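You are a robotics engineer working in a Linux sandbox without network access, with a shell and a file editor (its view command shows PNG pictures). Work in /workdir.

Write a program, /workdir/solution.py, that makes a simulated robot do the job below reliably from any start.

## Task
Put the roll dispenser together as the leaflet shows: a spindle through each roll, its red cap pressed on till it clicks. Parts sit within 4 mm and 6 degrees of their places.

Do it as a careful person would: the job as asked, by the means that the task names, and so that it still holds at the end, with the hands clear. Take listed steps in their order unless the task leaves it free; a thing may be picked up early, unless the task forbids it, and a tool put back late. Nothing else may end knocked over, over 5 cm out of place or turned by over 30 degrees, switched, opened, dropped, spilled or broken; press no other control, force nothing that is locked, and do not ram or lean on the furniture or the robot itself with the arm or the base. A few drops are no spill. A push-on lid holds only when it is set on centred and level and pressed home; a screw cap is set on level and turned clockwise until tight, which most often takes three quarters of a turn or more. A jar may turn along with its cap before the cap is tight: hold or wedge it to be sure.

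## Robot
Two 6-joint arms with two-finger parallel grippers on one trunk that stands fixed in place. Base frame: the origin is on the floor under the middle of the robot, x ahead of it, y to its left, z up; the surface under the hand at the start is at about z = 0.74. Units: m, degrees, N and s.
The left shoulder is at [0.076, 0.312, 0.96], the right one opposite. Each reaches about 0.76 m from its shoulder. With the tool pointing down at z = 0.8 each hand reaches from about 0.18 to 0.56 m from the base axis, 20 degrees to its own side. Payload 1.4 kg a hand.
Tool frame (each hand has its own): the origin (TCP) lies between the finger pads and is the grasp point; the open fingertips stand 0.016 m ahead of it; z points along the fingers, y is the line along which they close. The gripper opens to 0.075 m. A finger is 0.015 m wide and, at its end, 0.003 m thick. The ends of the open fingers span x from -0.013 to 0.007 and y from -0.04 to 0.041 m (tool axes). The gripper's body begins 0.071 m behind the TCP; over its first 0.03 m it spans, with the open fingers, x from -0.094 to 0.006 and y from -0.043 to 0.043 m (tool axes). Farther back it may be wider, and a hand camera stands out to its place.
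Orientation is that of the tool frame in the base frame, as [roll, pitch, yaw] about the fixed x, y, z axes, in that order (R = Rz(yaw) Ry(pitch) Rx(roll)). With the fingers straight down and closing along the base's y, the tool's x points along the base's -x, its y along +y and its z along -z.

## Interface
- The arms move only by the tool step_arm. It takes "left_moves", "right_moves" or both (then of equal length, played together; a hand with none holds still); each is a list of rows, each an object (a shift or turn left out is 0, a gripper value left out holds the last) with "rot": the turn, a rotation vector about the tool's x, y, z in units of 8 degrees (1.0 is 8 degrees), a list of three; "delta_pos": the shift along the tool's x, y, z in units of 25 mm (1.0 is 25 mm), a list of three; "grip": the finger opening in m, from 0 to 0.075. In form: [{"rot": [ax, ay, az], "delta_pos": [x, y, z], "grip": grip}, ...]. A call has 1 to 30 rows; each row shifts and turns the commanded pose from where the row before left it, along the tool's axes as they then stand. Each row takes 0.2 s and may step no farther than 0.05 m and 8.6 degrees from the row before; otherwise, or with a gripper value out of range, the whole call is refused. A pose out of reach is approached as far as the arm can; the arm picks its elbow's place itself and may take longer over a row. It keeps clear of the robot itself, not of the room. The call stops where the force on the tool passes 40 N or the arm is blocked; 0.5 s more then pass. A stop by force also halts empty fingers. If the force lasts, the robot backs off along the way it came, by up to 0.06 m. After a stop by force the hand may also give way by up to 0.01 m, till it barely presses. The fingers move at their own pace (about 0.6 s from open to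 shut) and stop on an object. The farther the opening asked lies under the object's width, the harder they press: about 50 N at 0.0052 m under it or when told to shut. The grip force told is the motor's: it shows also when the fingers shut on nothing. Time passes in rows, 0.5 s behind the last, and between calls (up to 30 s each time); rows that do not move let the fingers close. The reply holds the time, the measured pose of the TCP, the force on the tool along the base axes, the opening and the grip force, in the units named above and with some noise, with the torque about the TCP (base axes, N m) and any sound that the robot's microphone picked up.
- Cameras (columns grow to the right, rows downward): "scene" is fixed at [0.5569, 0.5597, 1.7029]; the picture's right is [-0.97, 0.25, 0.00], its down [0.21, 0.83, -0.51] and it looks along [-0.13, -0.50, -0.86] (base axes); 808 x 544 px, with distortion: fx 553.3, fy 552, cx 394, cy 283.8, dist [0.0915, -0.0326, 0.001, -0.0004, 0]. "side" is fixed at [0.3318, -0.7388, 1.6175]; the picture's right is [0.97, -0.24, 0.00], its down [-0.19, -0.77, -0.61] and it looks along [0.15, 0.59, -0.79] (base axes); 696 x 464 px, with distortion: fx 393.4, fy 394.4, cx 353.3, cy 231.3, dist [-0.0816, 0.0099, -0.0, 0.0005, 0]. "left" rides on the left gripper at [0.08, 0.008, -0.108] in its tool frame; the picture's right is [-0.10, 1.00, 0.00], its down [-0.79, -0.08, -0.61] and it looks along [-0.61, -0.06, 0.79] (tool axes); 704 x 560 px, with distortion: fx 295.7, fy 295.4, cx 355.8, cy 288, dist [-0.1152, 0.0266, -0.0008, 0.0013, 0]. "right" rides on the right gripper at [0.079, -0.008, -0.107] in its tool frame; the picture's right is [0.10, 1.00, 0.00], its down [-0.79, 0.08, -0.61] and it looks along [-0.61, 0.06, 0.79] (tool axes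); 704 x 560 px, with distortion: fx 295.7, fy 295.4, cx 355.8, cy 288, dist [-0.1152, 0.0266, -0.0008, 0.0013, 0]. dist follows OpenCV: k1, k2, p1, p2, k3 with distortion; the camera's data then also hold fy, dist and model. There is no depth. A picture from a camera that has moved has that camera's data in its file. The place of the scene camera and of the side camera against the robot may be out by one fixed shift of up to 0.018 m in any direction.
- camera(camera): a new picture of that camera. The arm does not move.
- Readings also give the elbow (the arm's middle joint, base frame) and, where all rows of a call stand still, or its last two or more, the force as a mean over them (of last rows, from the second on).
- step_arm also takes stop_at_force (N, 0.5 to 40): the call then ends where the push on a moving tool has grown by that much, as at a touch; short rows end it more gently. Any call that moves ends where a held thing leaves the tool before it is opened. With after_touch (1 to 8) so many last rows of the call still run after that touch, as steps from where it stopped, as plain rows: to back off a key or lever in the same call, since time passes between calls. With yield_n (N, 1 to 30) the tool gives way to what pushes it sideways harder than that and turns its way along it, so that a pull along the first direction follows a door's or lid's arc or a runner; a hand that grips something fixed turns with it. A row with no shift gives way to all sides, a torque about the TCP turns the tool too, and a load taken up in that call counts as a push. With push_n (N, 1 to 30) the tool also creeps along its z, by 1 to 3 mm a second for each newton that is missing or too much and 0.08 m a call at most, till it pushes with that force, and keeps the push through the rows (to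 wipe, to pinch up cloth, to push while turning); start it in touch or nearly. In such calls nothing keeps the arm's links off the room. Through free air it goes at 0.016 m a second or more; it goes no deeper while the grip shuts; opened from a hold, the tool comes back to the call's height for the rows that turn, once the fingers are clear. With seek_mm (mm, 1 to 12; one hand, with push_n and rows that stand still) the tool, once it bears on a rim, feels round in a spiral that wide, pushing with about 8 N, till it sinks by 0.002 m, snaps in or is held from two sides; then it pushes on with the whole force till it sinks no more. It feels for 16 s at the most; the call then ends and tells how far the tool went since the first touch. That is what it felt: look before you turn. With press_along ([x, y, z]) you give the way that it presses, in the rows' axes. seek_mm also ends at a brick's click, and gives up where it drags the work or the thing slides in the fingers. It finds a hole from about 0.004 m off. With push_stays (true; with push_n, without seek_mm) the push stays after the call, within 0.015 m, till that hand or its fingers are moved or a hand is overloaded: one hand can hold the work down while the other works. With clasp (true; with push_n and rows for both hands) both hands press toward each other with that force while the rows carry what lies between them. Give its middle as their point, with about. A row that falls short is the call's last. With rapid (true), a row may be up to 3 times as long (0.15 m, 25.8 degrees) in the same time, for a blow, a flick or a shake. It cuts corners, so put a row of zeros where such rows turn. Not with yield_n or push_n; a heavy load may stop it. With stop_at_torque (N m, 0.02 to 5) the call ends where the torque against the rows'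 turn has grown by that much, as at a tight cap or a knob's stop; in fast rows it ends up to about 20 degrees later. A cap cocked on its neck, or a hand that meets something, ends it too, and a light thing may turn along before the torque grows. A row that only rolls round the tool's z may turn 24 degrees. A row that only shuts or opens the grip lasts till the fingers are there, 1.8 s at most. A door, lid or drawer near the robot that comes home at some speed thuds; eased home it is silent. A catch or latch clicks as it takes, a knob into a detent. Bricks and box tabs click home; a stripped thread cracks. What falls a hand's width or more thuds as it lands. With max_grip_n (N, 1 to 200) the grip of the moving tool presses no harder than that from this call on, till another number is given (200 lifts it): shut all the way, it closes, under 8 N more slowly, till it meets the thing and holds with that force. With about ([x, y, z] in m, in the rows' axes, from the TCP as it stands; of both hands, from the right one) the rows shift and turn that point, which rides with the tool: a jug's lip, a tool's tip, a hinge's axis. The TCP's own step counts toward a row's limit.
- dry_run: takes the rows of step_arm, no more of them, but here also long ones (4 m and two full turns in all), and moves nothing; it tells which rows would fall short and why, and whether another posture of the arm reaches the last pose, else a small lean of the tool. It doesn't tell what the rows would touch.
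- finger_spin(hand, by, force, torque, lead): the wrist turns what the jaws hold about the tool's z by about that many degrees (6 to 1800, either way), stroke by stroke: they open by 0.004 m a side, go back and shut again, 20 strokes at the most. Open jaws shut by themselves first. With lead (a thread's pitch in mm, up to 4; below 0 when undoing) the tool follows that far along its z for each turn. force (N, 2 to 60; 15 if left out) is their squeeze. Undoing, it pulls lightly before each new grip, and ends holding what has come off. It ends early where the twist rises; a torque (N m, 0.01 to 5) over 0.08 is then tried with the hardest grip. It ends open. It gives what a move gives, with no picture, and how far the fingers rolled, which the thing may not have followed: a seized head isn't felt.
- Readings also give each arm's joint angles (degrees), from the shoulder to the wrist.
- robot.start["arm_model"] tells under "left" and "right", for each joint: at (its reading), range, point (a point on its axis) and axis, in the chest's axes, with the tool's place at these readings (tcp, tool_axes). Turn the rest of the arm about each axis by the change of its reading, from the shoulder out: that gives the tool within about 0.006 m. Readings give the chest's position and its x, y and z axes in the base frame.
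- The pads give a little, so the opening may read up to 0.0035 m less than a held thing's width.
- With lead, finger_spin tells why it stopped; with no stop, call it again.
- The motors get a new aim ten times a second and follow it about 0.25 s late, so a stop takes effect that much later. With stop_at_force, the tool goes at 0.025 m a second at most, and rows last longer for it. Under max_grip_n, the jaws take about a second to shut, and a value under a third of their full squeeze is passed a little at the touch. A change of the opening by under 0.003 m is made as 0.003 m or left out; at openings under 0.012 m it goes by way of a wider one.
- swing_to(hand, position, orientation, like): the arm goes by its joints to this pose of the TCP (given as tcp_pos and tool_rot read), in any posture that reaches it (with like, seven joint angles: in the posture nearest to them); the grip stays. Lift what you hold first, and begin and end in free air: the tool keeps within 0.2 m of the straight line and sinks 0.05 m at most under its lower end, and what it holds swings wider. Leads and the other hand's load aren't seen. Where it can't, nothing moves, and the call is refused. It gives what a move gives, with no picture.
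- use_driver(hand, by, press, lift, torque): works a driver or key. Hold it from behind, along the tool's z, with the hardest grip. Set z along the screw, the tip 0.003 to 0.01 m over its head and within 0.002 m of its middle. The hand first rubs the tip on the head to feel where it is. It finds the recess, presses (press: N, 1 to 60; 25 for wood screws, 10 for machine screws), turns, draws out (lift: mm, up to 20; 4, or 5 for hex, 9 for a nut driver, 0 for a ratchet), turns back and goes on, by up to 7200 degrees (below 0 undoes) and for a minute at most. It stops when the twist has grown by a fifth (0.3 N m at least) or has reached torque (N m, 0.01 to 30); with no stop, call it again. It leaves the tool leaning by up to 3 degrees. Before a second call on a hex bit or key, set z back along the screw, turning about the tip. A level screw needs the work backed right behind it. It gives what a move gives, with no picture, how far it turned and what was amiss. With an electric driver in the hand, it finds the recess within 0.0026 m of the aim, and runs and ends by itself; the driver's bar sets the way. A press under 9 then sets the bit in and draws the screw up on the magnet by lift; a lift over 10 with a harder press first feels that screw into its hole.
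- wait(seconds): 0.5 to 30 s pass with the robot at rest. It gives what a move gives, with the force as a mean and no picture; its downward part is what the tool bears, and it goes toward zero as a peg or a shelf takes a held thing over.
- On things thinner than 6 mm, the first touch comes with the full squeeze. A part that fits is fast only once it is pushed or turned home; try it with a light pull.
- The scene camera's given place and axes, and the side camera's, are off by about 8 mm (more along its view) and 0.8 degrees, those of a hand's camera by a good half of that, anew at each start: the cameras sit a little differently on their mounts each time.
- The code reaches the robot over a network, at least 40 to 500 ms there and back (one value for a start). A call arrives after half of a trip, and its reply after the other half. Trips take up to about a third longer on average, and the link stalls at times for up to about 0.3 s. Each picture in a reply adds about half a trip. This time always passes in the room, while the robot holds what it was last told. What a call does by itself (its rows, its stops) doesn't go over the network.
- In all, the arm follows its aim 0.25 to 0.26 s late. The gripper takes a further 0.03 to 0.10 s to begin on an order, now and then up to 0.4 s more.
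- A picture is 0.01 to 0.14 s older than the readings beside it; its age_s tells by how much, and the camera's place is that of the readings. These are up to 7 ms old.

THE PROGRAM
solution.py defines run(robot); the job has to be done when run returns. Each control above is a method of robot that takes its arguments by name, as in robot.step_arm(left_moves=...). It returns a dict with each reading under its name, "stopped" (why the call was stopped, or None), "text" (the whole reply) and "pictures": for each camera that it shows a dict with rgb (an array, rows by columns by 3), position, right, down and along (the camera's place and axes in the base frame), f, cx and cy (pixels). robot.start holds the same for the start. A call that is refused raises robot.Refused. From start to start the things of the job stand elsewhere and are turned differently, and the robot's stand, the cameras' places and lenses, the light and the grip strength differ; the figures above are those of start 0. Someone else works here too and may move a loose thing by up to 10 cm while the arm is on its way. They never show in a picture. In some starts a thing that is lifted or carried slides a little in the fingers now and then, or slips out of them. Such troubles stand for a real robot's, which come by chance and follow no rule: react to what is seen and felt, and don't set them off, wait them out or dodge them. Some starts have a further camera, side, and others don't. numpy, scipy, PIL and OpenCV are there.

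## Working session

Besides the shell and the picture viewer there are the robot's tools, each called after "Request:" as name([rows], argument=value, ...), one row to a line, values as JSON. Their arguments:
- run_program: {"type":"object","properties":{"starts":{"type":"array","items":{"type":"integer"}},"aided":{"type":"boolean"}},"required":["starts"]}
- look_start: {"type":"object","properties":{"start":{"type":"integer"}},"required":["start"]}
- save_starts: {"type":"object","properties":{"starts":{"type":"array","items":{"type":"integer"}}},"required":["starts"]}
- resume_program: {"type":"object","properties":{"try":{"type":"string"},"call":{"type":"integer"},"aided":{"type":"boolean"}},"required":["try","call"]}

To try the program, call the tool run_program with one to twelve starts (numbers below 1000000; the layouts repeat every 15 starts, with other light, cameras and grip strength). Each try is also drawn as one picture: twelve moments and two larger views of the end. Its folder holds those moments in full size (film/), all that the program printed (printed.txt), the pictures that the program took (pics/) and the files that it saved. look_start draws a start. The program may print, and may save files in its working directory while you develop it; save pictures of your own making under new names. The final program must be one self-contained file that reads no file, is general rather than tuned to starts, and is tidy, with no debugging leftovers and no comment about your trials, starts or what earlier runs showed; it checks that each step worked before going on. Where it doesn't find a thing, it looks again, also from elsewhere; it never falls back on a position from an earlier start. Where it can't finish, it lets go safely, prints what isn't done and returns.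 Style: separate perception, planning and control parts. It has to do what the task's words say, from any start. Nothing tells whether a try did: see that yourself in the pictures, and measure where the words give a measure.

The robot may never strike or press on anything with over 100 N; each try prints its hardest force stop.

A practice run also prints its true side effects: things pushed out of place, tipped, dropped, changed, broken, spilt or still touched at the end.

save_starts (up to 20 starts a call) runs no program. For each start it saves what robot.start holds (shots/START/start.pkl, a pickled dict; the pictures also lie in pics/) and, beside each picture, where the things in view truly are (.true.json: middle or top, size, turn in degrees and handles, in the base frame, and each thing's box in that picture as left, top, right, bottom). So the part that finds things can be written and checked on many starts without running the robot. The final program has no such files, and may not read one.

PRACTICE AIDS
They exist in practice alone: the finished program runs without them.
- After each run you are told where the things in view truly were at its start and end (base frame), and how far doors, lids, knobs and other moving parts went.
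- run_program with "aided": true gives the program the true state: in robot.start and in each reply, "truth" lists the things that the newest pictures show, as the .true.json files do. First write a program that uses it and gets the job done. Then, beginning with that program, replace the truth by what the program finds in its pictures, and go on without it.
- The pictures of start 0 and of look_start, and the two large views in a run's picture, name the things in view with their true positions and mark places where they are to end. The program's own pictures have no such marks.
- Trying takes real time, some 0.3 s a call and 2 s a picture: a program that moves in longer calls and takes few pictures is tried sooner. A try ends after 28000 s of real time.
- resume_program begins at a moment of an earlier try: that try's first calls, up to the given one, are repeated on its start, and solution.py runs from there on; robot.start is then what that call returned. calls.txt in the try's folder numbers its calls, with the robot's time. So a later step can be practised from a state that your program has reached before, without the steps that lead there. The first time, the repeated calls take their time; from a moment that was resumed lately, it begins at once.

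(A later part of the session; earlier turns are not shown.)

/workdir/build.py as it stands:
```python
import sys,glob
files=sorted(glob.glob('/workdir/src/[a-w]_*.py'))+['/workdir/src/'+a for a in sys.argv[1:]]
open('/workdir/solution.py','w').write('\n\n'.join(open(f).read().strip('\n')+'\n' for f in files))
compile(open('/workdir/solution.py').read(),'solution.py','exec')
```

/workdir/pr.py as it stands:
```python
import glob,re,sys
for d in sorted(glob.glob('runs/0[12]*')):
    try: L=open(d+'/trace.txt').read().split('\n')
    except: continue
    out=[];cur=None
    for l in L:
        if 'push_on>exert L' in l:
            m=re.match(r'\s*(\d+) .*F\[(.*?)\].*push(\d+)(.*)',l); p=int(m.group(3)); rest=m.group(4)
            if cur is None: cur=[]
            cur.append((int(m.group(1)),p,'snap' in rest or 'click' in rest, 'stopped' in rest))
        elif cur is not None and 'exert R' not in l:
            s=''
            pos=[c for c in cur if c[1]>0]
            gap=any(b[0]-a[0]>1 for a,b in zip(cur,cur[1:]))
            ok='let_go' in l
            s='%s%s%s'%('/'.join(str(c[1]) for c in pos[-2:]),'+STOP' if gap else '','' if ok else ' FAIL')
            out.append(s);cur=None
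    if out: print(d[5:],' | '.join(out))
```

```bash
cd /workdir; sed -i 's/push_on>exert L/exert L/; s/if .exert L. in l:/if "push_on>" in l and "exert L" in l:/' pr.py; python3 pr.py | tail -6; awk '/==== fit_cap\(\) after call 295/{c=1} /==== fit_cap\(\) after call 315/{c=0} c' runs/028_start110/trace.txt | cut -c1-200; grep "LOOK\|==== \|adjust>\|RETAKE" runs/028_start98/trace.txt | awk '/==== fit_cap\(\) after call 260/{c=1} c' | sed -E 's/ (s[123]|c[123]|bar|rest|white|brown):[^ ]*//g' | cut -c1-170
```

```text
028_start104 8/12 | 19/23 | 23/16+STOP
028_start106 19/23 | 16/19 | 23/26
028_start110 23/26 | 12/16 | 19/23
028_start96 12/16 | 16/19 | 12/16
028_start97 29/32 | 12/16 | 12/16
028_start98 19/23 | 12/16 | 16/19
==== fit_cap() after call 295 t537
  296 t544 approach>go>travel L n12 at[585 128 813] F[0 0 1] w44.7 lead[0 0 0 0 0 0] push0   
297 LOOK left by confirm 1.1s frame:5,-7,3/-1 rest:-2,-10,0/-1 white:5,-7,2/-1 brown:4,-5,1/-1 bar:-6,-14,-1/-1 s1:4,-6,2/-1 c1:10,-9,0/-1 c2:7,-8,1/-1 c3:6,-6,1/-1
  298 t547 close_in>descend>line L n3 at[579 106 783] F[-4  1  1] w44.7 lead[ 0  0  1 -1 -1  0] push0   
  299 t549 close_in>descend>line L n3 at[579  90 762] F[-6  5  6] w44.9 lead[ 0  0  2 -2  0  0] push0   
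  300 t550 descend>settle>line L n1 at[579  89 761] F[-4  5  9] w44.9 lead[ 0  0  1 -2  0  0] push0   
  301 t551 descend>settle>line L n1 at[579  89 761] F[-2  8 11] w44.9 lead[-1  0  1 -4  0 -1] push0   
  302 t552 descend>settle>line L n1 at[578  89 760] F[ 0  8 15] w44.9 lead[-1  0  2 -5 -1 -1] push0   
  303 t553 close_in>descend>line L n3 at[582 106 779] F[ 5 -1 -2] w44.7 lead[ 0 -2  3 -1  0  0] push0   
304 LOOK left by close_in 1.0s frame:5,-8,2/-1 rest:-2,-10,0/-1 bar:-6,-14,-1/-1 s1:4,-6,2/-1 c1:10,-10,0/-1 c2:7,-8,0/-1 c3:6,-7,0/-1
  305 t555 close_in>descend>line L n1 at[582 105 784] F[ 2 -1 -1] w44.7 lead[ 0 -1  2 -1  0  0] push0   
  306 t557 close_in>descend>line L n3 at[583  85 767] F[-2 -1  2] w44.7 lead[ 0  0  1 -1  0  1] push0   
  307 t558 close_in>descend>line L n2 at[583 104 781] F[ 4 -1 -1] w44.7 lead[ 0  0 -1  1  0  0] push0   
  308 t559 close_in>let_go>grip L n1 at[582 104 781] F[ 2 -1 -1] w44.7 lead[ 0  0 -1  1  0  0] push0   
  309 t560 let_go>back_off>line L n5 at[582 145 827] F[3 0 0] w44.7 lead[ 0  0 -2  1 -1  0] push0   
TROUBLE Trouble('the left hand did not get hold of the cap 1') ['attempt', 'method', 'fit_cap', 'fetch', 'take', 'close_in']
  310 t561 attempt>empty_hand>exert L n1 at[582 145 827] F[3 0 0] w44.7 lead[ 0  0 -1  1 -1  0] push0   
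  311 t562 attempt>empty_hand>exert R n1 at[ 383 -332  841] F[1 0 0] w41.8 lead[0 0 0 0 0 0] push0   
  312 t566 park>retire>travel L n17 at[274 420 969] F[1 1 2] w44.7 lead[0 0 0 0 0 0] push0   
  313 t570 park>retire>travel R n11 at[ 272 -419  971] F[2 0 1] w41.8 lead[0 0 0 0 0 0] push0   
314 LOOK scene by take_stock 0.8s frame:4,-8,2/-1 rest:-2,-10,0/-1 bar:-6,-14,-1/-1 s1:3,-7,1/-1 s2:4,-9,2/-1 s3:4,-10,2/-1 c1:10,-9,0/-1
315 LOOK side by take_stock 1.3s frame:4,-8,2/-1 green:5,-9,1/0 white:4,-8,1/-1 brown:3,-6,1/-1 c1:10,-9,0/-1 c2:6,-8,0/-1 c3:6,-6,0/-1
==== fit_cap() after call 260 t477
262 LOOK left by confirm 0.5s
270 LOOK right by confirm 1.9s frame:1,-4,1/-1 green:0,-7,0/-1
277 LOOK left by press_cap 1.5s frame:0,-4,1/-1 green:-1,-7,0/-1
293 LOOK left by confirm 2.1s frame:0,-3,1/-1 green:-1,-5,0/-1
==== adjust('green roll', 0) after call 293 t528
296 LOOK left by confirm 1.4s frame:0,-4,1/-1 green:-1,-6,0/-1
  301 t549 method>adjust>line L n2 at[552 271 783] F[2 0 1] w43.7 lead[0 0 0 0 0 1] push0 on frame [-91.7  78.4  35.5] [88.3 76.7 35.2]  
  302 t550 adjust>settle>line L n1 at[551 270 783] F[4 1 1] w43.7 lead[0 0 0 0 0 1] push0 on frame [-90.4  78.5  35.7] [89.6 76.8 34.7]  
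305 LOOK left by confirm 1.7s frame:0,-4,1/-1 green:1,-6,0/-1
==== fit_cap() after call 305 t553
307 LOOK left by confirm 0.4s
315 LOOK right by confirm 1.1s frame:0,-4,1/-1 green:0,-6,-1/-1
321 LOOK left by press_cap 1.4s frame:0,-4,1/-1 green:0,-6,-1/-1
336 LOOK left by confirm 1.9s frame:1,-3,1/-1 green:1,-4,-1/-1
==== fit_cap() after call 336 t606
338 LOOK left by confirm 0.3s
346 LOOK left by lay_down 0.3s
351 LOOK left by confirm 0.5s
353 LOOK left by confirm 0.4s
360 LOOK right by confirm 2.1s frame:0,-3,0/-1 green:0,-4,-1/-1
366 LOOK left by press_cap 1.7s frame:0,-4,0/-1 green:1,-5,-1/-1
382 LOOK left by confirm 1.8s frame:1,-3,0/-1 green:1,-4,-1/-1
==== adjust('green roll', 0) after call 382 t675
385 LOOK left by confirm 2.1s frame:0,-4,0/-1 green:0,-5,-1/-1
  390 t696 method>adjust>line L n1 at[551 271 783] F[2 0 2] w43.7 lead[ 0  0  1 -1  0  1] push0 on frame [-90.8  78.8  34.9] [89.2 76.1 34.9]  
  391 t697 adjust>settle>line L n1 at[551 271 783] F[4 1 4] w43.7 lead[0 0 0 0 0 1] push0 on frame [-90.4  78.7  35.2] [89.6 76.1 34.6]  
394 LOOK left by confirm 2.3s frame:0,-4,0/-1 green:-1,-5,-1/-1
==== fit_bar() after call 394 t700
396 LOOK right by confirm 0.8s
403 RETAKE right 0.9s
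405 LOOK right by lay_down 3.8s 
410 LOOK right by confirm 0.9s
413 LOOK left by confirm 0.5s
420 LOOK left by line_up 2.8s frame:0,-4,0/-1 green:-1,-5,-1/-1
423 LOOK left by line_up 2.6s frame:-1,-4,0/-1 green:0,-5,-1/-1
425 LOOK left by fit_bar 1.8s frame:-1,-4,0/-1 green:0,-5,-1/-1
431 LOOK left by fit_bar 1.9s frame:-1,-5,0/-1 green:0,-5,-1/-1
434 LOOK left by confirm 2.3s frame:-1,-5,0/-1 green:0,-5,-1/-1
==== adjust('green roll', 0) after call 434 t777
436 LOOK left by confirm 1.8s frame:-1,-5,0/-1 green:-1,-6,-1/-1
  440 t793 method>adjust>line L n1 at[551 269 782] F[0 1 1] w43.7 lead[ 0 -1  2 -1  0  0] push0 on frame [-92.   78.6  34.7] [88.  76.7 34.9]  
  441 t794 adjust>settle>line L n1 at[550 269 783] F[2 1 3] w43.7 lead[ 0 -1  1 -1 -1  0] push0 on frame [-91.5  78.5  35.6] [88.5 77.  34.6]  
  442 t795 adjust>settle>line L n1 at[550 269 783] F[3 0 2] w43.7 lead[ 0 -1  1  0 -1  0] push0 on frame [-91.2  78.3  35.6] [88.8 76.8 34.9]  
  443 t796 adjust>settle>line L n1 at[549 266 783] F[-3  1  0] w43.7 lead[ 0 -1  1 -1 -1  0] push0 on frame [-88.2  78.1  34.5] [91.8 76.2 36. ]  
446 LOOK left by confirm 2.4s frame:0,-5,0/-1 green:0,-6,-1/-1
==== inspect() after call 446 t799
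448 LOOK left by look_at 2.4s frame:-1,-5,0/-1 green:0,-6,-1/-1
450 LOOK scene by look_from_afar 1.4s frame:0,-5,0/-1 green:0,-6,-1/-1
451 LOOK side by look_from_afar 1.9s frame:0,-5,1/-1 green:0,-6,0/-1
```

```bash
cd /workdir; python3 build.py; wc solution.py; awk 'length>120' solution.py | wc -l; python3 -m pyflakes solution.py 2>&1 | head; python3 - <<'EOF'
import ast,re
s=open('/workdir/solution.py').read(); t=ast.parse(s)
names=set()
for n in ast.walk(t):
    if isinstance(n,(ast.FunctionDef,ast.ClassDef)): names.add(n.name)
    if isinstance(n,ast.Name) and isinstance(n.ctx,ast.Store) and n.id.isupper(): names.add(n.id)
    if isinstance(n,ast.Attribute) and isinstance(n.ctx,ast.Store): names.add(n.attr)
    if isinstance(n,(ast.Import,ast.ImportFrom)):
        for a in n.names: names.add(a.asname or a.name)
print([n for n in names if len(re.findall(r'\b'+n+r'\b',s))<2])
for f in ast.walk(t):
    if isinstance(f,ast.FunctionDef):
        st={n.id for n in ast.walk(f) if isinstance(n,ast.Name) and isinstance(n.ctx,ast.Store)}|{a.arg for a in f.args.args}
        ld={n.id for n in ast.walk(f) if isinstance(n,ast.Name) and isinstance(n.ctx,ast.Load)}
        u=st-ld-{'_','self'}
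        if u: print(f.name,u)
print(max((f.end_lineno-f.lineno,f.name) for f in ast.walk(t) if isinstance(f,ast.FunctionDef)))
EOF
grep -n -i "print(\|open(\|truth\|trial\|debug\|start [0-9]\|seed\|TODO" solution.py; cat src/a_geom.py | head -40
```

```text
  3004  18252 154060 solution.py
0
python3.13: No module named pyflakes
[]
(47, 'see')
2599:        print('Not done: ' + ', '.join(left) if left else 'The dispenser is put together.')
2608:            print(f'Setback: {trouble}')
"""Assembles the roll dispenser: three rolls, three spindles, three caps and the guide bar.

The parts of this file: geometry, kinematics, shapes, perception, planning, control, the job.
Lengths are in metres and angles in radians; poses are 4 x 4 matrices in the base frame.
"""
import functools
import itertools
from collections import Counter, namedtuple

import cv2
import numpy as np
from scipy.spatial import ConvexHull, cKDTree
from scipy.spatial.transform import Rotation

# ======================================================================================
# Geometry
# ======================================================================================
MM = 0.001
DEG = np.pi / 180
EX, EY, EZ = np.eye(3)
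TABLE = 0.74
norm = np.linalg.norm


def unit(v):
    v = np.asarray(v, float)
    return v / np.maximum(norm(v, axis=-1, keepdims=True), 1e-12)


def turn(vector):
    """Rotation matrix of a rotation vector."""
    return cv2.Rodrigues(np.asarray(vector, float))[0]


def turn_vector(R):
    return Rotation.from_matrix(R).as_rotvec()


def pose(p=(0, 0, 0), R=None):
    T = np.eye(4)
```

```bash
cd /workdir; cat src/f_eyes.py
```

```text
# ======================================================================================
# Perception: finding and following the things
# ======================================================================================
# Things that look like no other, and so can show where a camera stands.
LANDMARKS = ('frame', *ROLLS, 'bar')
# Parts of these larger things can be taken for the thing, so they have to be found first.
MISTAKABLE = {'white roll': ['frame'], 'bar': ['frame', 'rest'], **dict.fromkeys(SPINDLES, ['frame', 'rest', 'bar'])}
SEARCH_YAWS = {'leaflet': range(-140, -39, 2), **dict.fromkeys(('rest', *SPINDLES), range(0, 360, 4)),
               **dict.fromkeys(('frame', 'bar', *ROLLS), range(0, 180, 4)), **dict.fromkeys(CAPS, range(0, 180, 10))}
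ENDS, ON_SIDE = ((-0.1, 0, 0), (0.1, 0, 0)), spun(EX * np.pi / 2)
# What a picture shows: the things seen, those that should have been, which of those on the table
# lie where they were expected and which don't, and the belief that follows from it.
Findings = namedtuple('Findings', 'seen amiss unmoved moved outcome')


def is_grazed(camera, points):
    """Whether a camera sees the table at these points too flatly to tell what lies there."""
    return norm(points[..., :2] - camera[:2, 3], axis=-1) > 4 * (camera[2, 3] - TABLE)


class Sweep:
    """Searches the whole table, as one picture shows it, for a shape's colours."""
    STEP = 0.004
    XS, YS = np.arange(0.0, 1.1, STEP), np.arange(-1.1, 1.1, STEP)
    GRID = np.stack(np.meshgrid(XS, YS, [0.0], indexing='ij'), -1).reshape(-1, 3)

    def __init__(self, view, camera):
        self.view, self.to_camera, self.pixels = view, inverse(camera), {}
        blue = (self.layer(TABLE, BLUE) > 0).reshape(len(self.XS), -1).astype(np.uint8)
        top = self.GRID[cv2.morphologyEx(blue, cv2.MORPH_OPEN, np.ones((7, 7), np.uint8)).ravel() > 0, :2]
        self.low, self.high = (top.min(0), top.max(0)) if len(top) else (np.zeros(2), np.ones(2))
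        low, high = np.maximum(self.low - 0.1, (0.12, -0.95)), np.minimum(self.high + 0.1, (0.9, 0.95))
        inside = ((self.GRID[:, :2] > low) & (self.GRID[:, :2] < high)).all(1)
        self.spots = np.flatnonzero(inside & ~is_grazed(camera, self.GRID))

    def layer(self, height, colour):
        """A plan of the colour at this height: 0.5 where it shows, -0.5 where not, 0 where hidden."""
        height = TABLE + round((height - TABLE) / 0.006) * 0.006
        if height not in self.pixels:
            self.pixels[height] = self.view.index(self.view.project(apply(self.to_camera, self.GRID + EZ * height)))
        return ((self.view.colours[colour] - 0.5) * self.view.open)[self.pixels[height]]

    def offsets(self, points, yaw):
        cells = np.round(points @ turn(EZ * yaw).T / self.STEP).astype(int)
        return cells[:, 0] * len(self.YS) + cells[:, 1]

    @staticmethod
    def mean(layer, spots, offsets):
        return layer.take(spots + offsets[:, None], mode='clip').mean(0)

    def candidates(self, shape, lie, yaws, count):
        patches = [(apply(lie, points), colour) for points, colour in shape.patches]
        layers = [self.layer(points[:, 2].mean(), colour) for points, colour in patches]
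        corners = apply(lie, np.vstack(shape.corners))
        low, high, main = corners.min(0) - 0.007, corners.max(0) + 0.007, patches[0][1]
        shares = lattice(*[np.linspace(0, 1, 7)] * 2, [0])
        ring = low + shares[(shares[:, :2] % 1 == 0).any(1)] * (high - low)
        around = np.minimum(self.layer(TABLE, main), self.layer(min(high[2] - 0.007, TABLE + 0.05), main))
        size = (high - low)[:2]
        stride = 2 if size.min() > 0.05 else 1
        spots = self.spots[(self.spots % len(self.YS) % stride == 0) & (self.spots // len(self.YS) % stride == 0)]
        found = []
        for yaw in yaws:
            offsets = [self.offsets(points, yaw) for points, _ in patches]
            left = spots
            for pair in offsets[0][[[1, -2], [2, -1]]]:
                left = left[self.mean(layers[0], left, pair) > 0.1]
            inside = np.mean([self.mean(layer, left, o) for layer, o in zip(layers, offsets)], 0)
            score = 2 * inside if patches[-1][1] == BLUE else inside - self.mean(around, left, self.offsets(ring, yaw))
            found += [(score[k], left[k], yaw) for k in np.argsort(-score)[:30] if score[k] > 0.3]
        chosen, apart = [], np.clip(0.4 * size.min(), 0.025, 0.05)
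        for _, spot, yaw in sorted(found, reverse=True):
            if len(chosen) < count and all(norm(self.GRID[spot] - p) > apart for p, _ in chosen):
                chosen.append((self.GRID[spot], yaw))
        return [flat_pose(*p, yaw) @ lie for p, yaw in chosen]


class Hunt:
    """Searches round a point for a long thing that may lie on others, by the edges that no known thing explains."""
    SHIFTS = lattice(*[np.arange(-0.16, 0.161, 0.005)] * 2, [0])

    def __init__(self, fitter, camera):
        self.fitter, self.to_camera, view = fitter, inverse(camera), fitter.view
        known = np.zeros_like(view.open)
        for shape, T in fitter.others:
            others = [other for other in fitter.others if other[1] is not T]
            known[view.index(view.project(apply(T, Fitter(view, shape, others).visible(T).point)))] = 1
        self.strange = view.open * (1 - cv2.dilate(known, np.ones((5, 5), np.uint8)))
        slopes = [cv2.Sobel(view.contrast, cv2.CV_32F, 1 - k, k) / 8 for k in (0, 1)]
        angles = np.arange(12) * np.pi / 12
        across = np.array([norm(slopes[0] * np.cos(angle) + slopes[1] * np.sin(angle), axis=2) for angle in angles])
        clear = np.maximum(across - np.roll(across, 6, 0), 0) * self.strange
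        widened = [cv2.dilate(layer / (layer + 2), np.ones((3, 3))) for layer in clear]
        self.edges = np.array([cv2.GaussianBlur(layer, (0, 0), 1.5) for layer in widened])

    def candidates(self, lies, count=8):
        view, shifts, found = self.fitter.view, self.SHIFTS[:, None] @ self.to_camera[:3, :3].T, []
        for lie in lies:
            T = self.to_camera @ lie
            edges = self.fitter.shape.outline(inverse(T)[:3, 3])
            edges = subset(edges, edges.outward.any(1))
            edges = subset(edges, self.fitter.random.permutation(len(edges.point))[:40])
            normals = self.fitter.laid(edges, T)[1]
            pixels = view.project(apply(T, edges.point) + shifts)
            bins = np.round(np.arctan2(normals[:, 1], normals[:, 0]) * 12 / np.pi).astype(int) % 12
            inside, outside = (view.suits(pixels + way * normals, edges.colour) * view.shows(pixels) for way in (-3, 3))
            scores = (self.edges[(bins, *view.index(pixels))] + 0.3 * inside - 0.2 * outside).mean(1)
            for points, colour in self.fitter.shape.patches:
                pixels = view.project(apply(T, points) + shifts)
                scores += 0.2 * (view.suits(pixels, colour) * view.shows(pixels)).mean(1)
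            found += [(scores[k], shifted(lie, self.SHIFTS[k])) for k in np.argsort(-scores)[:5]]
        chosen = []
        for _, T in sorted(found, key=lambda entry: -entry[0]):
            apart = [norm(apply(T, ENDS) - apply(other, ENDS), axis=1).max() for other in chosen]
            if len(chosen) < count and min(apart, default=1) > 0.03:
                chosen.append(T)
        return chosen

    def is_new(self, T):
        """Whether enough edges of the thing at this pose, in the camera's frame, are not those of known things."""
        pixels = self.fitter.view.project(apply(T, self.fitter.visible(T).point))
        return self.strange[self.fitter.view.index(pixels)].mean() > 0.3


class Eyes:
    """Brings each new picture into the belief."""

    def __init__(self, belief):
        self.belief = belief
        self.given_mount, self.table_tone, self.calibrated = {}, {}, set()
        self.absences = dict.fromkeys(THINGS, 0)

    def see(self, name, picture, tool=None, wanted=(), choosy=False):
        """Follows the known things, searches for the others, and returns those that it saw.

        Where things aren't at their places, it returns None if it is choosy, and otherwise tries whether a
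        wrong place of the camera explains that. A thing that is wanted or should show, and still isn't seen,
        is searched for, too.
        """
        belief, camera = self.belief, f'camera {name}'
        self.place_camera(name, picture, tool)
        view = View(picture, self.table_tone.get(name))
        self.table_tone[name] = view.table_tone
        if name in HANDS and name not in self.calibrated and not belief.load(name):
            self.calibrate(name, view)
        self.cover_robot(view, camera)
        before = belief.snapshot()
        findings = self.follow_all(view, camera, wanted)
        if len(findings.moved) >= 2 or self.is_astray(findings) or name in HANDS and findings.amiss:
            belief.restore(before)
            if choosy:
                return None
            self.realign(name, view)
            rival = self.follow_all(view, camera, wanted)
            steady, more = len(rival.unmoved) - len(findings.unmoved), len(rival.seen) - len(findings.seen)
            if self.is_astray(findings) or steady >= 2 or steady >= 0 and more >= 2:
                findings = rival
        if self.is_astray(findings):
            belief.restore(before)
            return set()
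        belief.restore(findings.outcome)
        seen, amiss = findings[:2]
        for load in {*ROLLS, 'bar'}.intersection(belief.children(name)) - seen:
            if self.follow_slid(load, view, camera):
                seen.add(load)
        self.note_absences(view, camera, seen)
        if belief.known() and min(self.doubt(thing, camera) for thing in belief.known()) > 0.015:
            return seen
        sweep = Sweep(view, belief.pose(camera))
        for thing in THINGS:
            sought = thing not in belief.parent or thing in amiss and belief.parent[thing] in (None, 'rest')
            anyhow = name in HANDS and thing in belief.fallen and thing not in CAPS
            if sought and (self.hunt if anyhow else self.search)(thing, sweep, camera):
                seen.add(thing)
        if name == 'scene':
            belief.table_top = sweep.low, sweep.high
        for cap in seen.intersection(CAPS):
            if belief.parent[cap] is None:
                self.tell_ends(cap, view, camera)
        return seen

    def place_camera(self, name, picture, tool):
        belief, camera = self.belief, f'camera {name}'
        axes = np.c_[picture['right'], picture['down'], picture['along']]
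        given = pose(picture['position'], Rotation.from_matrix(axes).as_matrix())
        if name not in HANDS:
            if not belief.knows(camera):
                belief.put(camera, None, given, spread(10, 0.8))
        elif name in self.given_mount:
            belief.set_reading(name, given @ inverse(self.given_mount[name]))
        else:
            self.given_mount[name] = inverse(tool) @ given
            belief.put(camera, name, self.given_mount[name], spread(4.5, 0.4))

    def calibrate(self, hand, view):
        belief, camera = self.belief, f'camera {hand}'
        sighting = Fitter(view, FingerEdges(belief.opening[hand])).fit(*belief.expected(hand, camera), spread(0.3, 0.3))
        if sighting and sighting.matched > 0.7:
            belief.learn(hand, camera, sighting)
            self.calibrated.add(hand)

    def cover_robot(self, view, camera):
        belief = self.belief
        to_camera = inverse(belief.pose(camera))
        for corners in mount_shape().corners:
            view.cover(apply(to_camera, lattice(*np.linspace(corners.min(0), corners.max(0), 8).T)))
        for hand in HANDS:
            own = camera == f'camera {hand}'
            for corners in belief.gripper(hand).corners[:-1 if own else None]:
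                points = np.vstack([corners, (corners[:, None] + corners).reshape(-1, 3) / 2])
                view.cover(apply(to_camera @ belief.pose(hand), points))
            if not own:
                centres = belief.balls(hand, belief.joints(hand))
                balls = apply(to_camera, centres[:, None] + ARM_RADIUS * unit(lattice(*[(-1, 0, 1)] * 3)))
                for pair in zip(balls, balls[1:]):
                    view.cover(np.vstack(pair))

    def fitter(self, thing, view, camera, shape=None):
        """Given a shape for the thing with all that it bears, that hides nothing of it."""
        belief = self.belief
        to_camera = inverse(belief.pose(camera))
        others = [name for name in belief.known() if name != thing and not (shape and belief.parent[name] == thing)]
        others = [(belief.shapes[name], to_camera @ belief.pose(name)) for name in others]
        return Fitter(view, shape or belief.shapes[thing], others)

    def whole_shape(self, thing):
        """The frame moves with the parts on it; the rest is searched for once, while the spindles lie on it."""
        belief = self.belief
        parts = [(belief.shapes[name], belief.local[name]) for name in belief.children(thing)]
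        return rest_shape(True) if thing == 'rest' else Assembly(belief.shapes[thing], parts)

    def doubt(self, thing, camera):
        return np.sqrt(np.trace(self.belief.expected(thing, camera)[1][:3, :3]))

    def follow_all(self, view, camera, wanted):
        belief, seen = self.belief, {}
        things = [thing for thing in belief.known() if self.is_in_view(thing, view, camera)]
        due = [thing for thing in things
               if thing != 'rest' and (thing in wanted or self.should_show(thing, view, camera))]

        def rank(thing):
            if thing not in LANDMARKS:
                return 1 + (thing in ('leaflet', 'rest'))
            sighting = self.sight(thing, view, camera, False)
            return -sighting.matched ** 2 * sighting.share * (1.5 if thing == 'frame' else 1) if sighting else 0
        things.sort(key=rank)
        for may_have_moved, thing in itertools.product((False, True), things):
            if thing not in seen and belief.knows(thing):
                unmistakable = seen or thing in LANDMARKS or self.doubt(thing, camera) < 0.012
                if unmistakable and self.follow(thing, view, camera, may_have_moved):
                    seen[thing] = may_have_moved
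        loose = {thing for thing in (*seen, *due) if belief.parent[thing] is None and thing != 'leaflet'}
        moved = {thing for thing in loose if seen.get(thing, True)}
        return Findings(set(seen), set(due) - set(seen), loose - moved, moved, belief.snapshot())

    def realign(self, name, view):
        """Doubts the camera's place, and finds it roughly by fitting all things as one shape."""
        belief, camera = self.belief, f'camera {name}'
        if name in HANDS:
            belief.loosen(f'joints {name}', np.eye(6) * (1.2 * DEG) ** 2)
        else:
            belief.loosen(camera, spread(6, 0.6))
        first, *others = [thing for thing in belief.known()
                          if thing not in ('leaflet', 'rest') and belief.parent[thing] not in HANDS]
        parts = [(belief.shapes[thing], belief.relative(thing, first)[0]) for thing in others]
        scene = Assembly(belief.shapes[first], parts)
        sighting = Fitter(view, scene).fit(*belief.expected(first, camera), spread(2, 0.4))
        if sighting and sighting.matched > 0.55:
            belief.learn(first, camera, sighting)

    @staticmethod
    def is_astray(findings):
        """Where most things fail to show, the camera's place is wrong rather than theirs."""
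        return len(findings.amiss & {*ROLLS, *CAPS}) > max(1, len(findings.seen & {'frame', *ROLLS, *CAPS}))

    def is_in_view(self, thing, view, camera):
        belief = self.belief
        if belief.parent[thing] in HANDS:
            return thing not in SPINDLES or camera != f'camera {belief.parent[thing]}'
        points = np.vstack([points for points, _ in belief.shapes[thing].patches])
        return view.shows(view.project(apply(belief.relative(thing, camera)[0], points))).any()

    def sight(self, thing, view, camera, may_have_moved):
        """A believable sighting of a known thing near its place, or None."""
        belief = self.belief
        expected, cov = belief.expected(thing, camera)
        axes = twist_turn((inverse(belief.pose(camera)) @ belief.pose(belief.parent[thing]))[:3, :3])
        shape = self.whole_shape(thing) if may_have_moved and thing == 'frame' else None
        fitter = self.fitter(thing, view, camera, shape)
        sighting = fitter.fit(expected, cov + axes @ belief.play(thing, may_have_moved) @ axes.T, self.floor(thing))
        strict = may_have_moved or belief.parent[thing] not in HANDS and self.doubt(thing, camera) > 0.01
        return sighting if self.believable(sighting, strict) else None

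    def follow(self, thing, view, camera, may_have_moved):
        """Returns whether it saw the thing; a poor match at the old place yields to a good one nearby."""
        belief = self.belief
        sighting = self.sight(thing, view, camera, may_have_moved)
        if sighting is None:
            return False
        if not may_have_moved and belief.parent[thing] is None and thing in LANDMARKS and sighting.matched < 0.72:
            rival = self.sight(thing, view, camera, True)
            if rival and rival.matched > sighting.matched + 0.1 and norm((rival.pose - sighting.pose)[:3, 3]) > 0.004:
                return False
        play = belief.play(thing, may_have_moved)
        belief.loosen(thing, play)
        if belief.surprise(thing, camera, sighting) > 22:
            belief.loosen(thing, -play)
            return False
        before = belief.snapshot()
        belief.learn(thing, camera, sighting)
        if belief.is_in_a_wall(thing):
            belief.restore(before)
            belief.loosen('frame', belief.play('frame', True))
            belief.learn(thing, camera, sighting)
        return True

    def follow_slid(self, thing, view, camera):
        """The same for a long load that has slid far in the fingers: it has to fit clearly better there."""
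        belief, before = self.belief, self.belief.snapshot()
        fitter, hand, local = self.fitter(thing, view, camera), belief.parent[thing], belief.local[thing]
        unslid = fitter.fit(*belief.expected(thing, camera))
        for pitch, shift in itertools.product((0, -14, 14), (-0.06, 0.06, -0.03, 0.03)):
            T = spun(EY * pitch * DEG) @ shifted(local, local[:3, 0] * shift)
            belief.put(thing, hand, T, grip_play(T, (12, 0.5, 6), (1, 6, 1)))
            sighting = fitter.fit(*belief.expected(thing, camera))
            if self.believable(sighting, True) and sighting.matched > max(0.72, unslid.matched + 0.15 if unslid else 0):
                belief.learn(thing, camera, sighting)
                return True
        belief.restore(before)
        return False

    @staticmethod
    def believable(sighting, strict):
        if sighting is None or sighting.ends < 0.46:
            return False
        if sighting.coloured < (0.35 if sighting.matched > (0.8 if strict else 0.72) else 0.55):
            return False
        if strict:
            return sighting.matched > 0.64 and sighting.count >= 30 and sighting.share > 0.4
        return sighting.matched > 0.5 and sighting.count >= 20

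    @staticmethod
    def floor(thing):
        """The least error of a sighting; the leaflet's sheet is only roughly known."""
        return spread(6, 1.5) if thing == 'leaflet' else spread(0.25, 0.1)

    def should_show(self, thing, view, camera):
        points = apply(self.belief.relative(thing, camera)[0], self.belief.shapes[thing].patches[0][0])
        return self.fitter(thing, view, camera).in_plain_view(points).mean() > 0.7

    def note_absences(self, view, camera, seen):
        """Forgets a thing whose place shows empty; a part on the frame only after several such pictures."""
        belief = self.belief
        for thing in belief.known():
            parent = belief.parent.get(thing)
            if thing in seen:
                self.absences[thing] = 0
            elif belief.knows(thing) and thing != 'rest' and (parent in (None, 'rest') or parent in seen):
                self.absences[thing] += self.is_gone(thing, view, camera)
                if self.absences[thing] > (2 if parent == 'frame' else 0):
                    self.absences[thing] = 0
                    belief.forget(thing)

    def is_gone(self, thing, view, camera):
        """Whether a thing's place lies in plain view and shows neither its colour nor its edges."""
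        belief = self.belief
        fitter, (expected, cov) = self.fitter(thing, view, camera), belief.expected(thing, camera)
        deviation = np.sqrt(np.diag(cov)[:3])
        points, colour = fitter.shape.patches[0]
        points = apply(expected, points)
        plain = fitter.in_plain_view(points)
        if norm(deviation) > 0.02 or plain.mean() < 0.5 or is_grazed(belief.pose(camera), belief.pose(thing)[:3, 3]):
            return False
        shifts = lattice((-2, -1, 0, 1, 2), (-2, -1, 0, 1, 2), [0]) * deviation
        if view.suits(view.project(points[plain] + shifts[:, None]), colour).mean(1).max() > 0.45:
            return False
        sighting = fitter.fit(expected, cov)
        return sighting is not None and sighting.matched < 0.7

    def places(self, thing, sweep):
        """Groups of poses at which a thing may lie, the likeliest first."""
        belief = self.belief
        if not all(map(belief.knows, MISTAKABLE.get(thing, ()))):
            return
        lies = [stance(thing)]
        if thing in SPINDLES:
            yield from ([T] for T in belief.pose('rest') @ REST_SLOTS if not self.is_taken(thing, T, False))
            lies.append(pose(EZ * TABLE) @ REST_SLOTS[1])
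        quarters = 4 if thing in ('frame', *CAPS) else 1
        for k, lie in enumerate(lies):
            places = sweep.candidates(self.whole_shape(thing), lie, np.array(SEARCH_YAWS[thing]) * DEG, 18)
            for place in [place for place in places if not self.is_taken(thing, place, k == 0)][:6]:
                group = [nudged(place, np.r_[0, 0, 0, EZ * quarter * np.pi / 2]) for quarter in range(quarters)]
                if thing in CAPS and thing in belief.fallen:
                    group.append(pose((*place[:2, 3], TABLE + CAP_HALF), UPRIGHT))
                yield group

    def search(self, thing, sweep, camera):
        belief, before = self.belief, self.belief.snapshot()
        for group in self.places(thing, sweep):
            found = [self.try_place(thing, T, sweep.view, camera) for T in group]
            if any(found):
                sighting, T = max(filter(None, found), key=lambda entry: entry[0].evidence)
                belief.forget(thing)
                belief.put(thing, None, T, lying(60, 30))
                belief.learn(thing, camera, sighting)
                for spindle, slot in zip(SPINDLES, REST_SLOTS) if thing == 'rest' else ():
                    belief.put(spindle, 'rest', slot, spread((2, 0.7, 0.7), 0.3))
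                return True
        belief.restore(before)
        return False

    def try_place(self, thing, T, view, camera):
        """A good sighting near a pose on the table, and that pose bettered; or None."""
        belief = self.belief
        for _ in range(2):
            belief.put(thing, None, T, lying(8, 20 if thing in CAPS else 5))
            fitter = self.fitter(thing, view, camera, self.whole_shape(thing))
            sighting = fitter.fit(*self.around(thing, camera), self.floor(thing))
            if sighting is None or sighting.matched < 0.35:
                return None
            seen = belief.pose(camera) @ sighting.pose
            T = nudged(T, twist_between(T, seen) * (1, 1, 0, 0, 0, 1))
            good = sighting.matched > (0.64 if thing in ('frame', 'rest') else 0.7)
            if self.believable(sighting, True) and good and sighting.matched * sighting.share > 0.42:
                whole = thing not in ('rest', *SPINDLES) or fitter.shows_patch(sighting.pose, 1)
                on_table = T[2, 3] < stance(thing)[2, 3] + 0.005
                return (sighting, T) if whole and not self.is_taken(thing, seen, on_table) else None
        return None

    def hunt(self, thing, sweep, camera):
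        """The same for a long thing that has fallen, and may lie anyhow."""
        belief, before = self.belief, self.belief.snapshot()
        belief.forget(thing)
        hunt, middle = Hunt(self.fitter(thing, sweep.view, camera), belief.pose(camera)), belief.lost_at[thing]
        for cradle in range(3) if thing in ROLLS and belief.knows('frame') else ():
            if not belief.seated(set(ROLLS) - {thing}, cradle):
                belief.put(thing, 'frame', on_axis(cradle), spread((4, 1, 1), 0.5))
                sighting = self.sight(thing, sweep.view, camera, False)
                if self.believable(sighting, True) and sighting.matched > 0.75:
                    belief.learn(thing, camera, sighting)
                    del belief.fallen[thing]
                    return True
        yaws = np.arange(0, 360 if thing in SPINDLES else 180, 5) * DEG
        lies = flat_pose(*middle[:2], stance(thing)[2, 3] + 0.02, yaws)
        places = hunt.candidates(lies) + sweep.candidates(belief.shapes[thing], stance(thing), yaws, 3)
        places += [T @ ON_SIDE for T in places if thing == 'bar']
        found = [self.try_fallen(thing, T, hunt, camera) for T in places]
        if not any(found):
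            belief.restore(before)
            return False
        sighting, T = max(filter(None, found), key=lambda entry: entry[0].evidence)
        belief.put(thing, None, T, 4 * tumbled(T))
        belief.learn(thing, camera, sighting)
        return True

    def try_fallen(self, thing, T, hunt, camera):
        """Betters a fit in wider and narrower tries, while it stays promising."""
        belief, best = self.belief, None
        for least, width in ((0.3, 1), (0.45, 0.4), (0.55, 1), (0.6, 0.4), (0.7, 0.7), (0.7, 0.2)):
            belief.put(thing, None, T, width ** 2 * tumbled(T))
            sighting = hunt.fitter.fit(*self.around(thing, camera))
            if sighting and (best is None or sighting.evidence > best.evidence):
                best, T = sighting, belief.pose(camera) @ sighting.pose
            if best is None or not least < best.matched < 0.9:
                break
        if not self.believable(best, True) or best.matched < (0.77 if thing in SPINDLES else 0.7):
            return None
        whole = best.matched * best.share > 0.55 and (thing not in SPINDLES or hunt.fitter.shows_patch(best.pose, 1))
        low = -0.02 < T[2, 3] - stance(thing)[2, 3] < 0.09
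        return (best, T) if whole and low and hunt.is_new(best.pose) else None

    def around(self, thing, camera):
        """The pose to fit a candidate from: its place in the picture is known, its tilt and distance less so."""
        expected, cov = self.belief.expected(thing, camera)
        ray = unit(expected[:3, 3])
        across = np.c_[np.eye(3) - np.outer(ray, ray), np.zeros((3, 3))]
        cov = cov - cov @ across.T @ np.linalg.solve(across @ cov @ across.T + np.eye(3) * 0.008 ** 2, across @ cov)
        return expected, cov

    def is_taken(self, thing, T, on_table=True):
        """Whether another thing fills that place or, for a thing that is to lie on the table, the room under it."""
        belief = self.belief
        points = apply(T, belief.shapes[thing].patches[0][0])
        levels = [points, points * (1, 1, 0) + EZ * (TABLE + 0.004)] if on_table else [points]
        others = [name for name in belief.known()
                  if thing not in (name, belief.parent[name]) and (on_table or name != 'rest')]
        return any((belief.shapes[name].distance(apply(inverse(belief.pose(name)), level)) < 0.006).mean() > 0.4
                   for name in others for level in levels)

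    def tell_ends(self, cap, view, camera):
        """The bore is darker than the rim round it; the closed end is even."""
        belief = self.belief
        T = belief.relative(cap, camera)[0]
        slant = -unit(T[:3, 3]) @ T[:3, 0]
        bore_size = abs(slant) * 0.012 * view.focus[0] / T[2, 3]
        ring = np.array([turn(EX * angle) @ EY for angle in np.arange(12) * np.pi / 6])
        middle, rim = (apply(T, EX * np.sign(slant) * CAP_HALF + ring * radius) for radius in (0.002, 0.01))
        if bore_size > 3.5 and self.fitter(cap, view, camera).in_plain_view(middle).all():
            ratio = np.median(view.redness(view.project(middle))) / np.median(view.redness(view.project(rim)))
            vote = (ramp(ratio, 0.85, 0.72) - 0.7 * ramp(ratio, 0.86, 0.94)) * ramp(bore_size, 3, 8)
            belief.mouth_votes[cap] += vote * np.sign(slant)
            if belief.mouth_votes[cap] < 0:
                belief.mouth_votes[cap] *= -1
                belief.local[cap] = belief.local[cap] @ HALF_TURN
```

```bash
cd /workdir; python3 build.py; md5sum solution.py; cp solution.py old/clean_n.py; tail -4 solution.py
```

```text
32c043f57f4393c48897b3681a680a25  solution.py


def run(robot):
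    Job(robot).run()
```

Request:
run_program(starts=[129,130,131,132,133,134])

```text
start 129: the program ran to its end; ended at 595 s after 368 calls; force stops 1, the hardest at 51 N; side effects: none; picture: runs/029_start129/film.png
truly, at the start (base frame, m): dispenser frame middle [0.503, 0.091, 0.769], turned -80.0 degrees; baking paper refill middle [0.57, 0.525, 0.762], turned -92.0 degrees; cling film refill middle [0.647, 0.355, 0.762], turned -95.0 degrees; food bag refill middle [0.327, 0.338, 0.762], turned 147.0 degrees; spindle middle [0.514, -0.192, 0.761], turned -2.0 degrees; spindle middle [0.574, -0.194, 0.761], turned -2.0 degrees; spindle middle [0.634, -0.196, 0.761], turned -2.0 degrees; guide bar middle [0.474, -0.378, 0.751], turned 168.0 degrees; end cap middle [0.469, 0.365, 0.754], turned 0.0 degrees; end cap middle [0.51, 0.578, 0.754], turned -19.0 degrees; end cap middle [0.508, 0.444, 0.754], turned 32.0 degrees; foil sample middle [0.298, -0.699, 0.751], turned -2.0 degrees; paper sample middle [0.473, -0.704, 0.751], turned 3.0 degrees; spindle rest middle [0.574, -0.183, 0.752], turned -92.0 degrees
truly, at the end (base frame, m): dispenser frame middle [0.381, 0.125, 0.769], turned -102.0 degrees; baking paper refill middle [0.338, 0.135, 0.776], turned 78.0 degrees; cling film refill middle [0.397, 0.123, 0.776], turned 78.0 degrees; food bag refill middle [0.456, 0.109, 0.776], turned -103.0 degrees; spindle middle [0.337, 0.13, 0.776], turned -12.0 degrees; spindle middle [0.397, 0.117, 0.776], turned -12.0 degrees; spindle middle [0.455, 0.105, 0.776], turned -12.0 degrees; guide bar middle [0.294, 0.143, 0.765], turned -102.0 degrees; end cap middle [0.482, 0.233, 0.776], turned -12.0 degrees; end cap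 middle [0.424, 0.245, 0.776], turned -12.0 degrees; end cap middle [0.365, 0.258, 0.776], turned -12.0 degrees; foil sample middle [0.298, -0.699, 0.751], turned -2.0 degrees; paper sample middle [0.473, -0.704, 0.751], turned 3.0 degrees
The dispenser is put together.

start 130: the program ran to its end; ended at 788 s after 437 calls; force stops 0; side effects: none; picture: runs/029_start130/film.png
truly, at the start (base frame, m): dispenser frame middle [0.453, 0.291, 0.769], turned -1.0 degrees; baking paper refill middle [0.514, 0.548, 0.762], turned -84.0 degrees; cling film refill middle [0.685, 0.565, 0.762], turned 178.0 degrees; food bag refill middle [0.371, 0.569, 0.762], turned 38.0 degrees; spindle middle [0.331, 0.006, 0.761], turned -15.0 degrees; spindle middle [0.389, -0.01, 0.761], turned -15.0 degrees; spindle middle [0.447, -0.025, 0.761], turned -15.0 degrees; guide bar middle [0.616, -0.249, 0.751], turned -17.0 degrees; end cap middle [0.331, 0.69, 0.754], turned 30.0 degrees; end cap middle [0.521, 0.765, 0.754], turned -18.0 degrees; end cap middle [0.597, 0.634, 0.754], turned -19.0 degrees; spindle rest middle [0.391, 0.001, 0.752], turned -105.0 degrees
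truly, at the end (base frame, m): dispenser frame middle [0.348, 0.344, 0.769], turned -91.0 degrees; baking paper refill middle [0.305, 0.345, 0.776], turned 89.0 degrees; cling film refill middle [0.363, 0.344, 0.776], turned -91.0 degrees; food bag refill middle [0.423, 0.343, 0.776], turned -92.0 degrees; spindle middle [0.303, 0.341, 0.776], turned -1.0 degrees; spindle middle [0.364, 0.339, 0.776], turned -1.0 degrees; spindle middle [0.424, 0.338, 0.776], turned 179.0 degrees; guide bar middle [0.259, 0.346, 0.765], turned 89.0 degrees; end cap middle [0.427, 0.469, 0.776], turned -1.0 degrees; end cap middle [0.306, 0.472, 0.776], turned 179.0 degrees; end cap middle [0.366, 0.47, 0.776], turned -1.0 degrees; foil sample middle [0.298, -0.499, 0.751], turned -2.0 degrees; paper sample middle [0.473, -0.504, 0.751], turned 3.0 degrees; sample box inner wall middle [0.388, -0.619, 0.741], turned to -0.0 degrees (shut 90.0, open 0.0); sample box wall top middle [0.388, -0.65, 0.741], turned to -0.0 degrees (shut 90.0, open 0.0); sample box right front ear middle [0.251, -0.682, 0.741], turned to -0.0 degrees (shut 90.0, open 0.0)
truly, parts that move: sample box inner wall turns from 90 (shut) to 0 (open) degrees: -0 at the start, -0 to -0 on the way, -0 at the end; sample box wall top turns from 90 (shut) to 0 (open) degrees: -0 at the start, -0 to -0 on the way, -0 at the end; sample box right front ear turns from 90 (shut) to 0 (open) degrees: -0 at the start, -0 to -0 on the way, -0 at the end; sample box front wall turns from 90 (shut) to 0 (open) degrees: -0 at the start, -0 to -0 on the way, -0 at the end; sample box left front ear turns from 90 (shut) to 0 (open) degrees: -0 at the start, -0 to -0 on the way, -0 at the end
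Setback: the white roll is no longer in the left hand
Setback: the spindle 2 is not at its place yet
The dispenser is put together.

start 131: the program ran to its end; ended at 600 s after 347 calls; force stops 0; side effects: none; picture: runs/029_start131/film.png
truly, at the start (base frame, m): dispenser frame middle [0.528, -0.159, 0.769], turned -87.0 degrees; baking paper refill middle [0.482, 0.08, 0.762], turned -84.0 degrees; cling film refill middle [0.633, 0.162, 0.762], turned 90.0 degrees; food bag refill middle [0.335, -0.189, 0.762], turned 77.0 degrees; spindle middle [0.506, -0.433, 0.761], turned 3.0 degrees; spindle middle [0.566, -0.43, 0.761], turned 3.0 degrees; spindle middle [0.626, -0.427, 0.761], turned 3.0 degrees; guide bar middle [0.6, -0.674, 0.751], turned 161.0 degrees; end cap middle [0.375, 0.197, 0.754], turned -29.0 degrees; end cap middle [0.39, 0.294, 0.754], turned 37.0 degrees; end cap middle [0.384, 0.1, 0.754], turned 1.0 degrees; red label screen middle [0.457, 0.625, 0.746], turned -85.0 degrees; yellow label screen middle [0.542, 0.647, 0.746], turned -93.0 degrees
truly, at the end (base frame, m): dispenser frame middle [0.326, -0.196, 0.769], turned -100.0 degrees; baking paper refill middle [0.283, -0.189, 0.776], turned -100.0 degrees; cling film refill middle [0.342, -0.199, 0.776], turned 80.0 degrees; food bag refill middle [0.401, -0.21, 0.776], turned 80.0 degrees; spindle middle [0.4, -0.213, 0.776], turned -10.0 degrees; spindle middle [0.341, -0.203, 0.776], turned -10.0 degrees; spindle middle [0.282, -0.192, 0.776], turned -10.0 degrees; guide bar middle [0.239, -0.179, 0.765], turned -100.0 degrees; end cap middle [0.306, -0.063, 0.776], turned -10.0 degrees; end cap middle [0.424, -0.084, 0.776],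 turned -10.0 degrees; end cap middle [0.365, -0.074, 0.776], turned -10.0 degrees; red label screen middle [0.457, 0.625, 0.746], turned -85.0 degrees; spindle rest middle [0.565, -0.419, 0.752], turned -87.0 degrees; yellow label screen middle [0.542, 0.647, 0.746], turned -93.0 degrees
The dispenser is put together.

start 132: the program ran to its end; ended at 696 s after 442 calls; force stops 0; side effects: none; picture: runs/029_start132/film.png
truly, at the start (base frame, m): dispenser frame middle [0.576, 0.028, 0.769], turned -95.0 degrees; baking paper refill middle [0.384, 0.378, 0.762], turned 0.0 degrees; cling film refill middle [0.682, 0.309, 0.762], turned 104.0 degrees; food bag refill middle [0.378, 0.253, 0.762], turned -143.0 degrees; spindle middle [0.447, -0.279, 0.761], turned 17.0 degrees; spindle middle [0.504, -0.261, 0.761], turned 17.0 degrees; spindle middle [0.562, -0.243, 0.761], turned 17.0 degrees; guide bar middle [0.5, -0.525, 0.751], turned 24.0 degrees; end cap middle [0.404, 0.445, 0.754], turned -14.0 degrees; end cap middle [0.564, 0.512, 0.754], turned 15.0 degrees; end cap middle [0.528, 0.459, 0.754], turned 32.0 degrees; spindle rest middle [0.501, -0.251, 0.752], turned -73.0 degrees
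truly, at the end (base frame, m): dispenser frame middle [0.471, 0.089, 0.769], turned -76.0 degrees; baking paper refill middle [0.429, 0.079, 0.776], turned -76.0 degrees; cling film refill middle [0.486, 0.092, 0.776], turned 104.0 degrees; food bag refill middle [0.545, 0.107, 0.776], turned 104.0 degrees; spindle middle [0.487, 0.089, 0.776], turned 14.0 degrees; spindle middle [0.429, 0.074, 0.776], turned 14.0 degrees; spindle middle [0.545, 0.103, 0.776], turned 14.0 degrees; guide bar middle [0.385, 0.067, 0.765], turned 104.0 degrees; end cap middle [0.513, 0.23, 0.776], turned 14.0 degrees; end cap middle [0.397, 0.201, 0.776], turned 14.0 degrees; end cap middle [0.455, 0.216, 0.776], turned 14.0 degrees; spindle rest middle [0.501, -0.248, 0.752], turned -72.0 degrees; foil sample middle [0.348, -0.749, 0.751], turned -2.0 degrees
Setback: the white roll is no longer in the left hand
The dispenser is put together.

start 133: the program ran to its end; ended at 731 s after 376 calls; force stops 0; side effects: none; picture: runs/029_start133/film.png
truly, at the start (base frame, m): dispenser frame middle [0.57, 0.047, 0.769], turned -91.0 degrees; baking paper refill middle [0.576, 0.29, 0.762], turned -94.0 degrees; cling film refill middle [0.656, 0.28, 0.762], turned -84.0 degrees; food bag refill middle [0.39, 0.283, 0.762], turned -6.0 degrees; spindle middle [0.392, -0.279, 0.761], turned 26.0 degrees; spindle middle [0.446, -0.254, 0.761], turned 26.0 degrees; spindle middle [0.501, -0.228, 0.761], turned 26.0 degrees; guide bar middle [0.67, -0.483, 0.751], turned -2.0 degrees; end cap middle [0.478, 0.421, 0.754], turned 9.0 degrees; end cap middle [0.514, 0.507, 0.754], turned -2.0 degrees; end cap middle [0.44, 0.347, 0.754], turned -19.0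 degrees; spindle rest middle [0.441, -0.244, 0.752], turned -64.0 degrees
truly, at the end (base frame, m): dispenser frame middle [0.425, 0.101, 0.769], turned -85.0 degrees; baking paper refill middle [0.382, 0.098, 0.776], turned 95.0 degrees; cling film refill middle [0.442, 0.103, 0.776], turned 95.0 degrees; food bag refill middle [0.502, 0.108, 0.776], turned -85.0 degrees; spindle middle [0.502, 0.103, 0.776], turned 5.0 degrees; spindle middle [0.441, 0.098, 0.776], turned 5.0 degrees; spindle middle [0.383, 0.093, 0.776], turned 5.0 degrees; guide bar middle [0.337, 0.094, 0.765], turned 95.0 degrees; end cap middle [0.49, 0.234, 0.776], turned 5.0 degrees; end cap middle [0.43, 0.229, 0.776], turned 5.0 degrees; end cap middle [0.372, 0.224, 0.776], turned 5.0 degrees; spindle rest middle [0.441, -0.244, 0.752], turned -64.0 degrees; foil sample middle [0.348, -0.749, 0.751], turned -2.0 degrees
truly, parts that move: sample box inner wall turns from 90 (shut) to 0 (open) degrees: -0 at the start, -0 to -0 on the way, -0 at the end
The dispenser is put together.

start 134: the program ran to its end; ended at 1709 s after 1053 calls; force stops 26, the hardest at 58 N; side effects: none; picture: runs/029_start134/film.png
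truly, at the start (base frame, m): dispenser frame middle [0.553, -0.21, 0.769], turned -97.0 degrees; baking paper refill middle [0.493, 0.047, 0.762], turned -107.0 degrees; cling film refill middle [0.694, 0.127, 0.762], turned -113.0 degrees; food bag refill middle [0.34, -0.191, 0.762], turned -67.0 degrees; spindle middle [0.41, -0.535, 0.761], turned 30.0 degrees; spindle middle [0.462, -0.504, 0.761], turned 30.0 degrees; spindle middle [0.514, -0.474, 0.761], turned 30.0 degrees; guide bar middle [0.525, -0.737, 0.751], turned 20.0 degrees; end cap middle [0.427, 0.182, 0.754], turned 27.0 degrees; end cap middle [0.484, 0.297, 0.754], turned 29.0 degrees; end cap middle [0.397, 0.096, 0.754], turned -15.0 degrees; red label screen middle [0.457, 0.575, 0.746], turned -85.0 degrees; yellow label screen middle [0.542, 0.597, 0.746], turned -93.0 degrees; spindle rest middle [0.456, -0.495, 0.752], turned -60.0 degrees
truly, at the end (base frame, m): dispenser frame middle [0.355, -0.154, 0.769], turned -72.0 degrees; baking paper refill middle [0.314, -0.169, 0.776], turned 109.0 degrees; cling film refill middle [0.37, -0.149, 0.776], turned 108.0 degrees; food bag refill middle [0.426, -0.129, 0.776], turned 108.0 degrees; spindle middle [0.314, -0.172, 0.776], turned 18.0 degrees; spindle middle [0.372, -0.155, 0.776], turned 18.0 degrees; spindle middle [0.429, -0.136, 0.776], turned -161.0 degrees; guide bar middle [0.271, -0.182, 0.765], turned 108.0 degrees; end cap middle [0.387, -0.012, 0.776], turned 19.0 degrees; end cap middle [0.331, -0.031, 0.776], turned 18.0 degrees; end cap middle [0.273, -0.048, 0.776], turned 18.0 degrees; spindle rest middle [0.456, -0.495, 0.752], turned -60.0 degrees; red label screen middle [0.457, 0.575, 0.746], turned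 -85.0 degrees; yellow label screen middle [0.542, 0.597, 0.746], turned -93.0 degrees
truly, parts that move: sample box inner wall turns from 90 (shut) to 0 (open) degrees: -0 at the start, -0 to -0 on the way, -0 at the end; sample box wall top turns from 90 (shut) to 0 (open) degrees: -0 at the start, -0 to -0 on the way, -0 at the end
Setback: the left hand was kept short
Setback: the left hand was kept short
Setback: the cap does not click on
Setback: the cap does not click on
Setback: the cap does not click on
Setback: the spindle 1 is not at its place yet
Setback: the spindle 1 is not at its place yet
The dispenser is put together.
```

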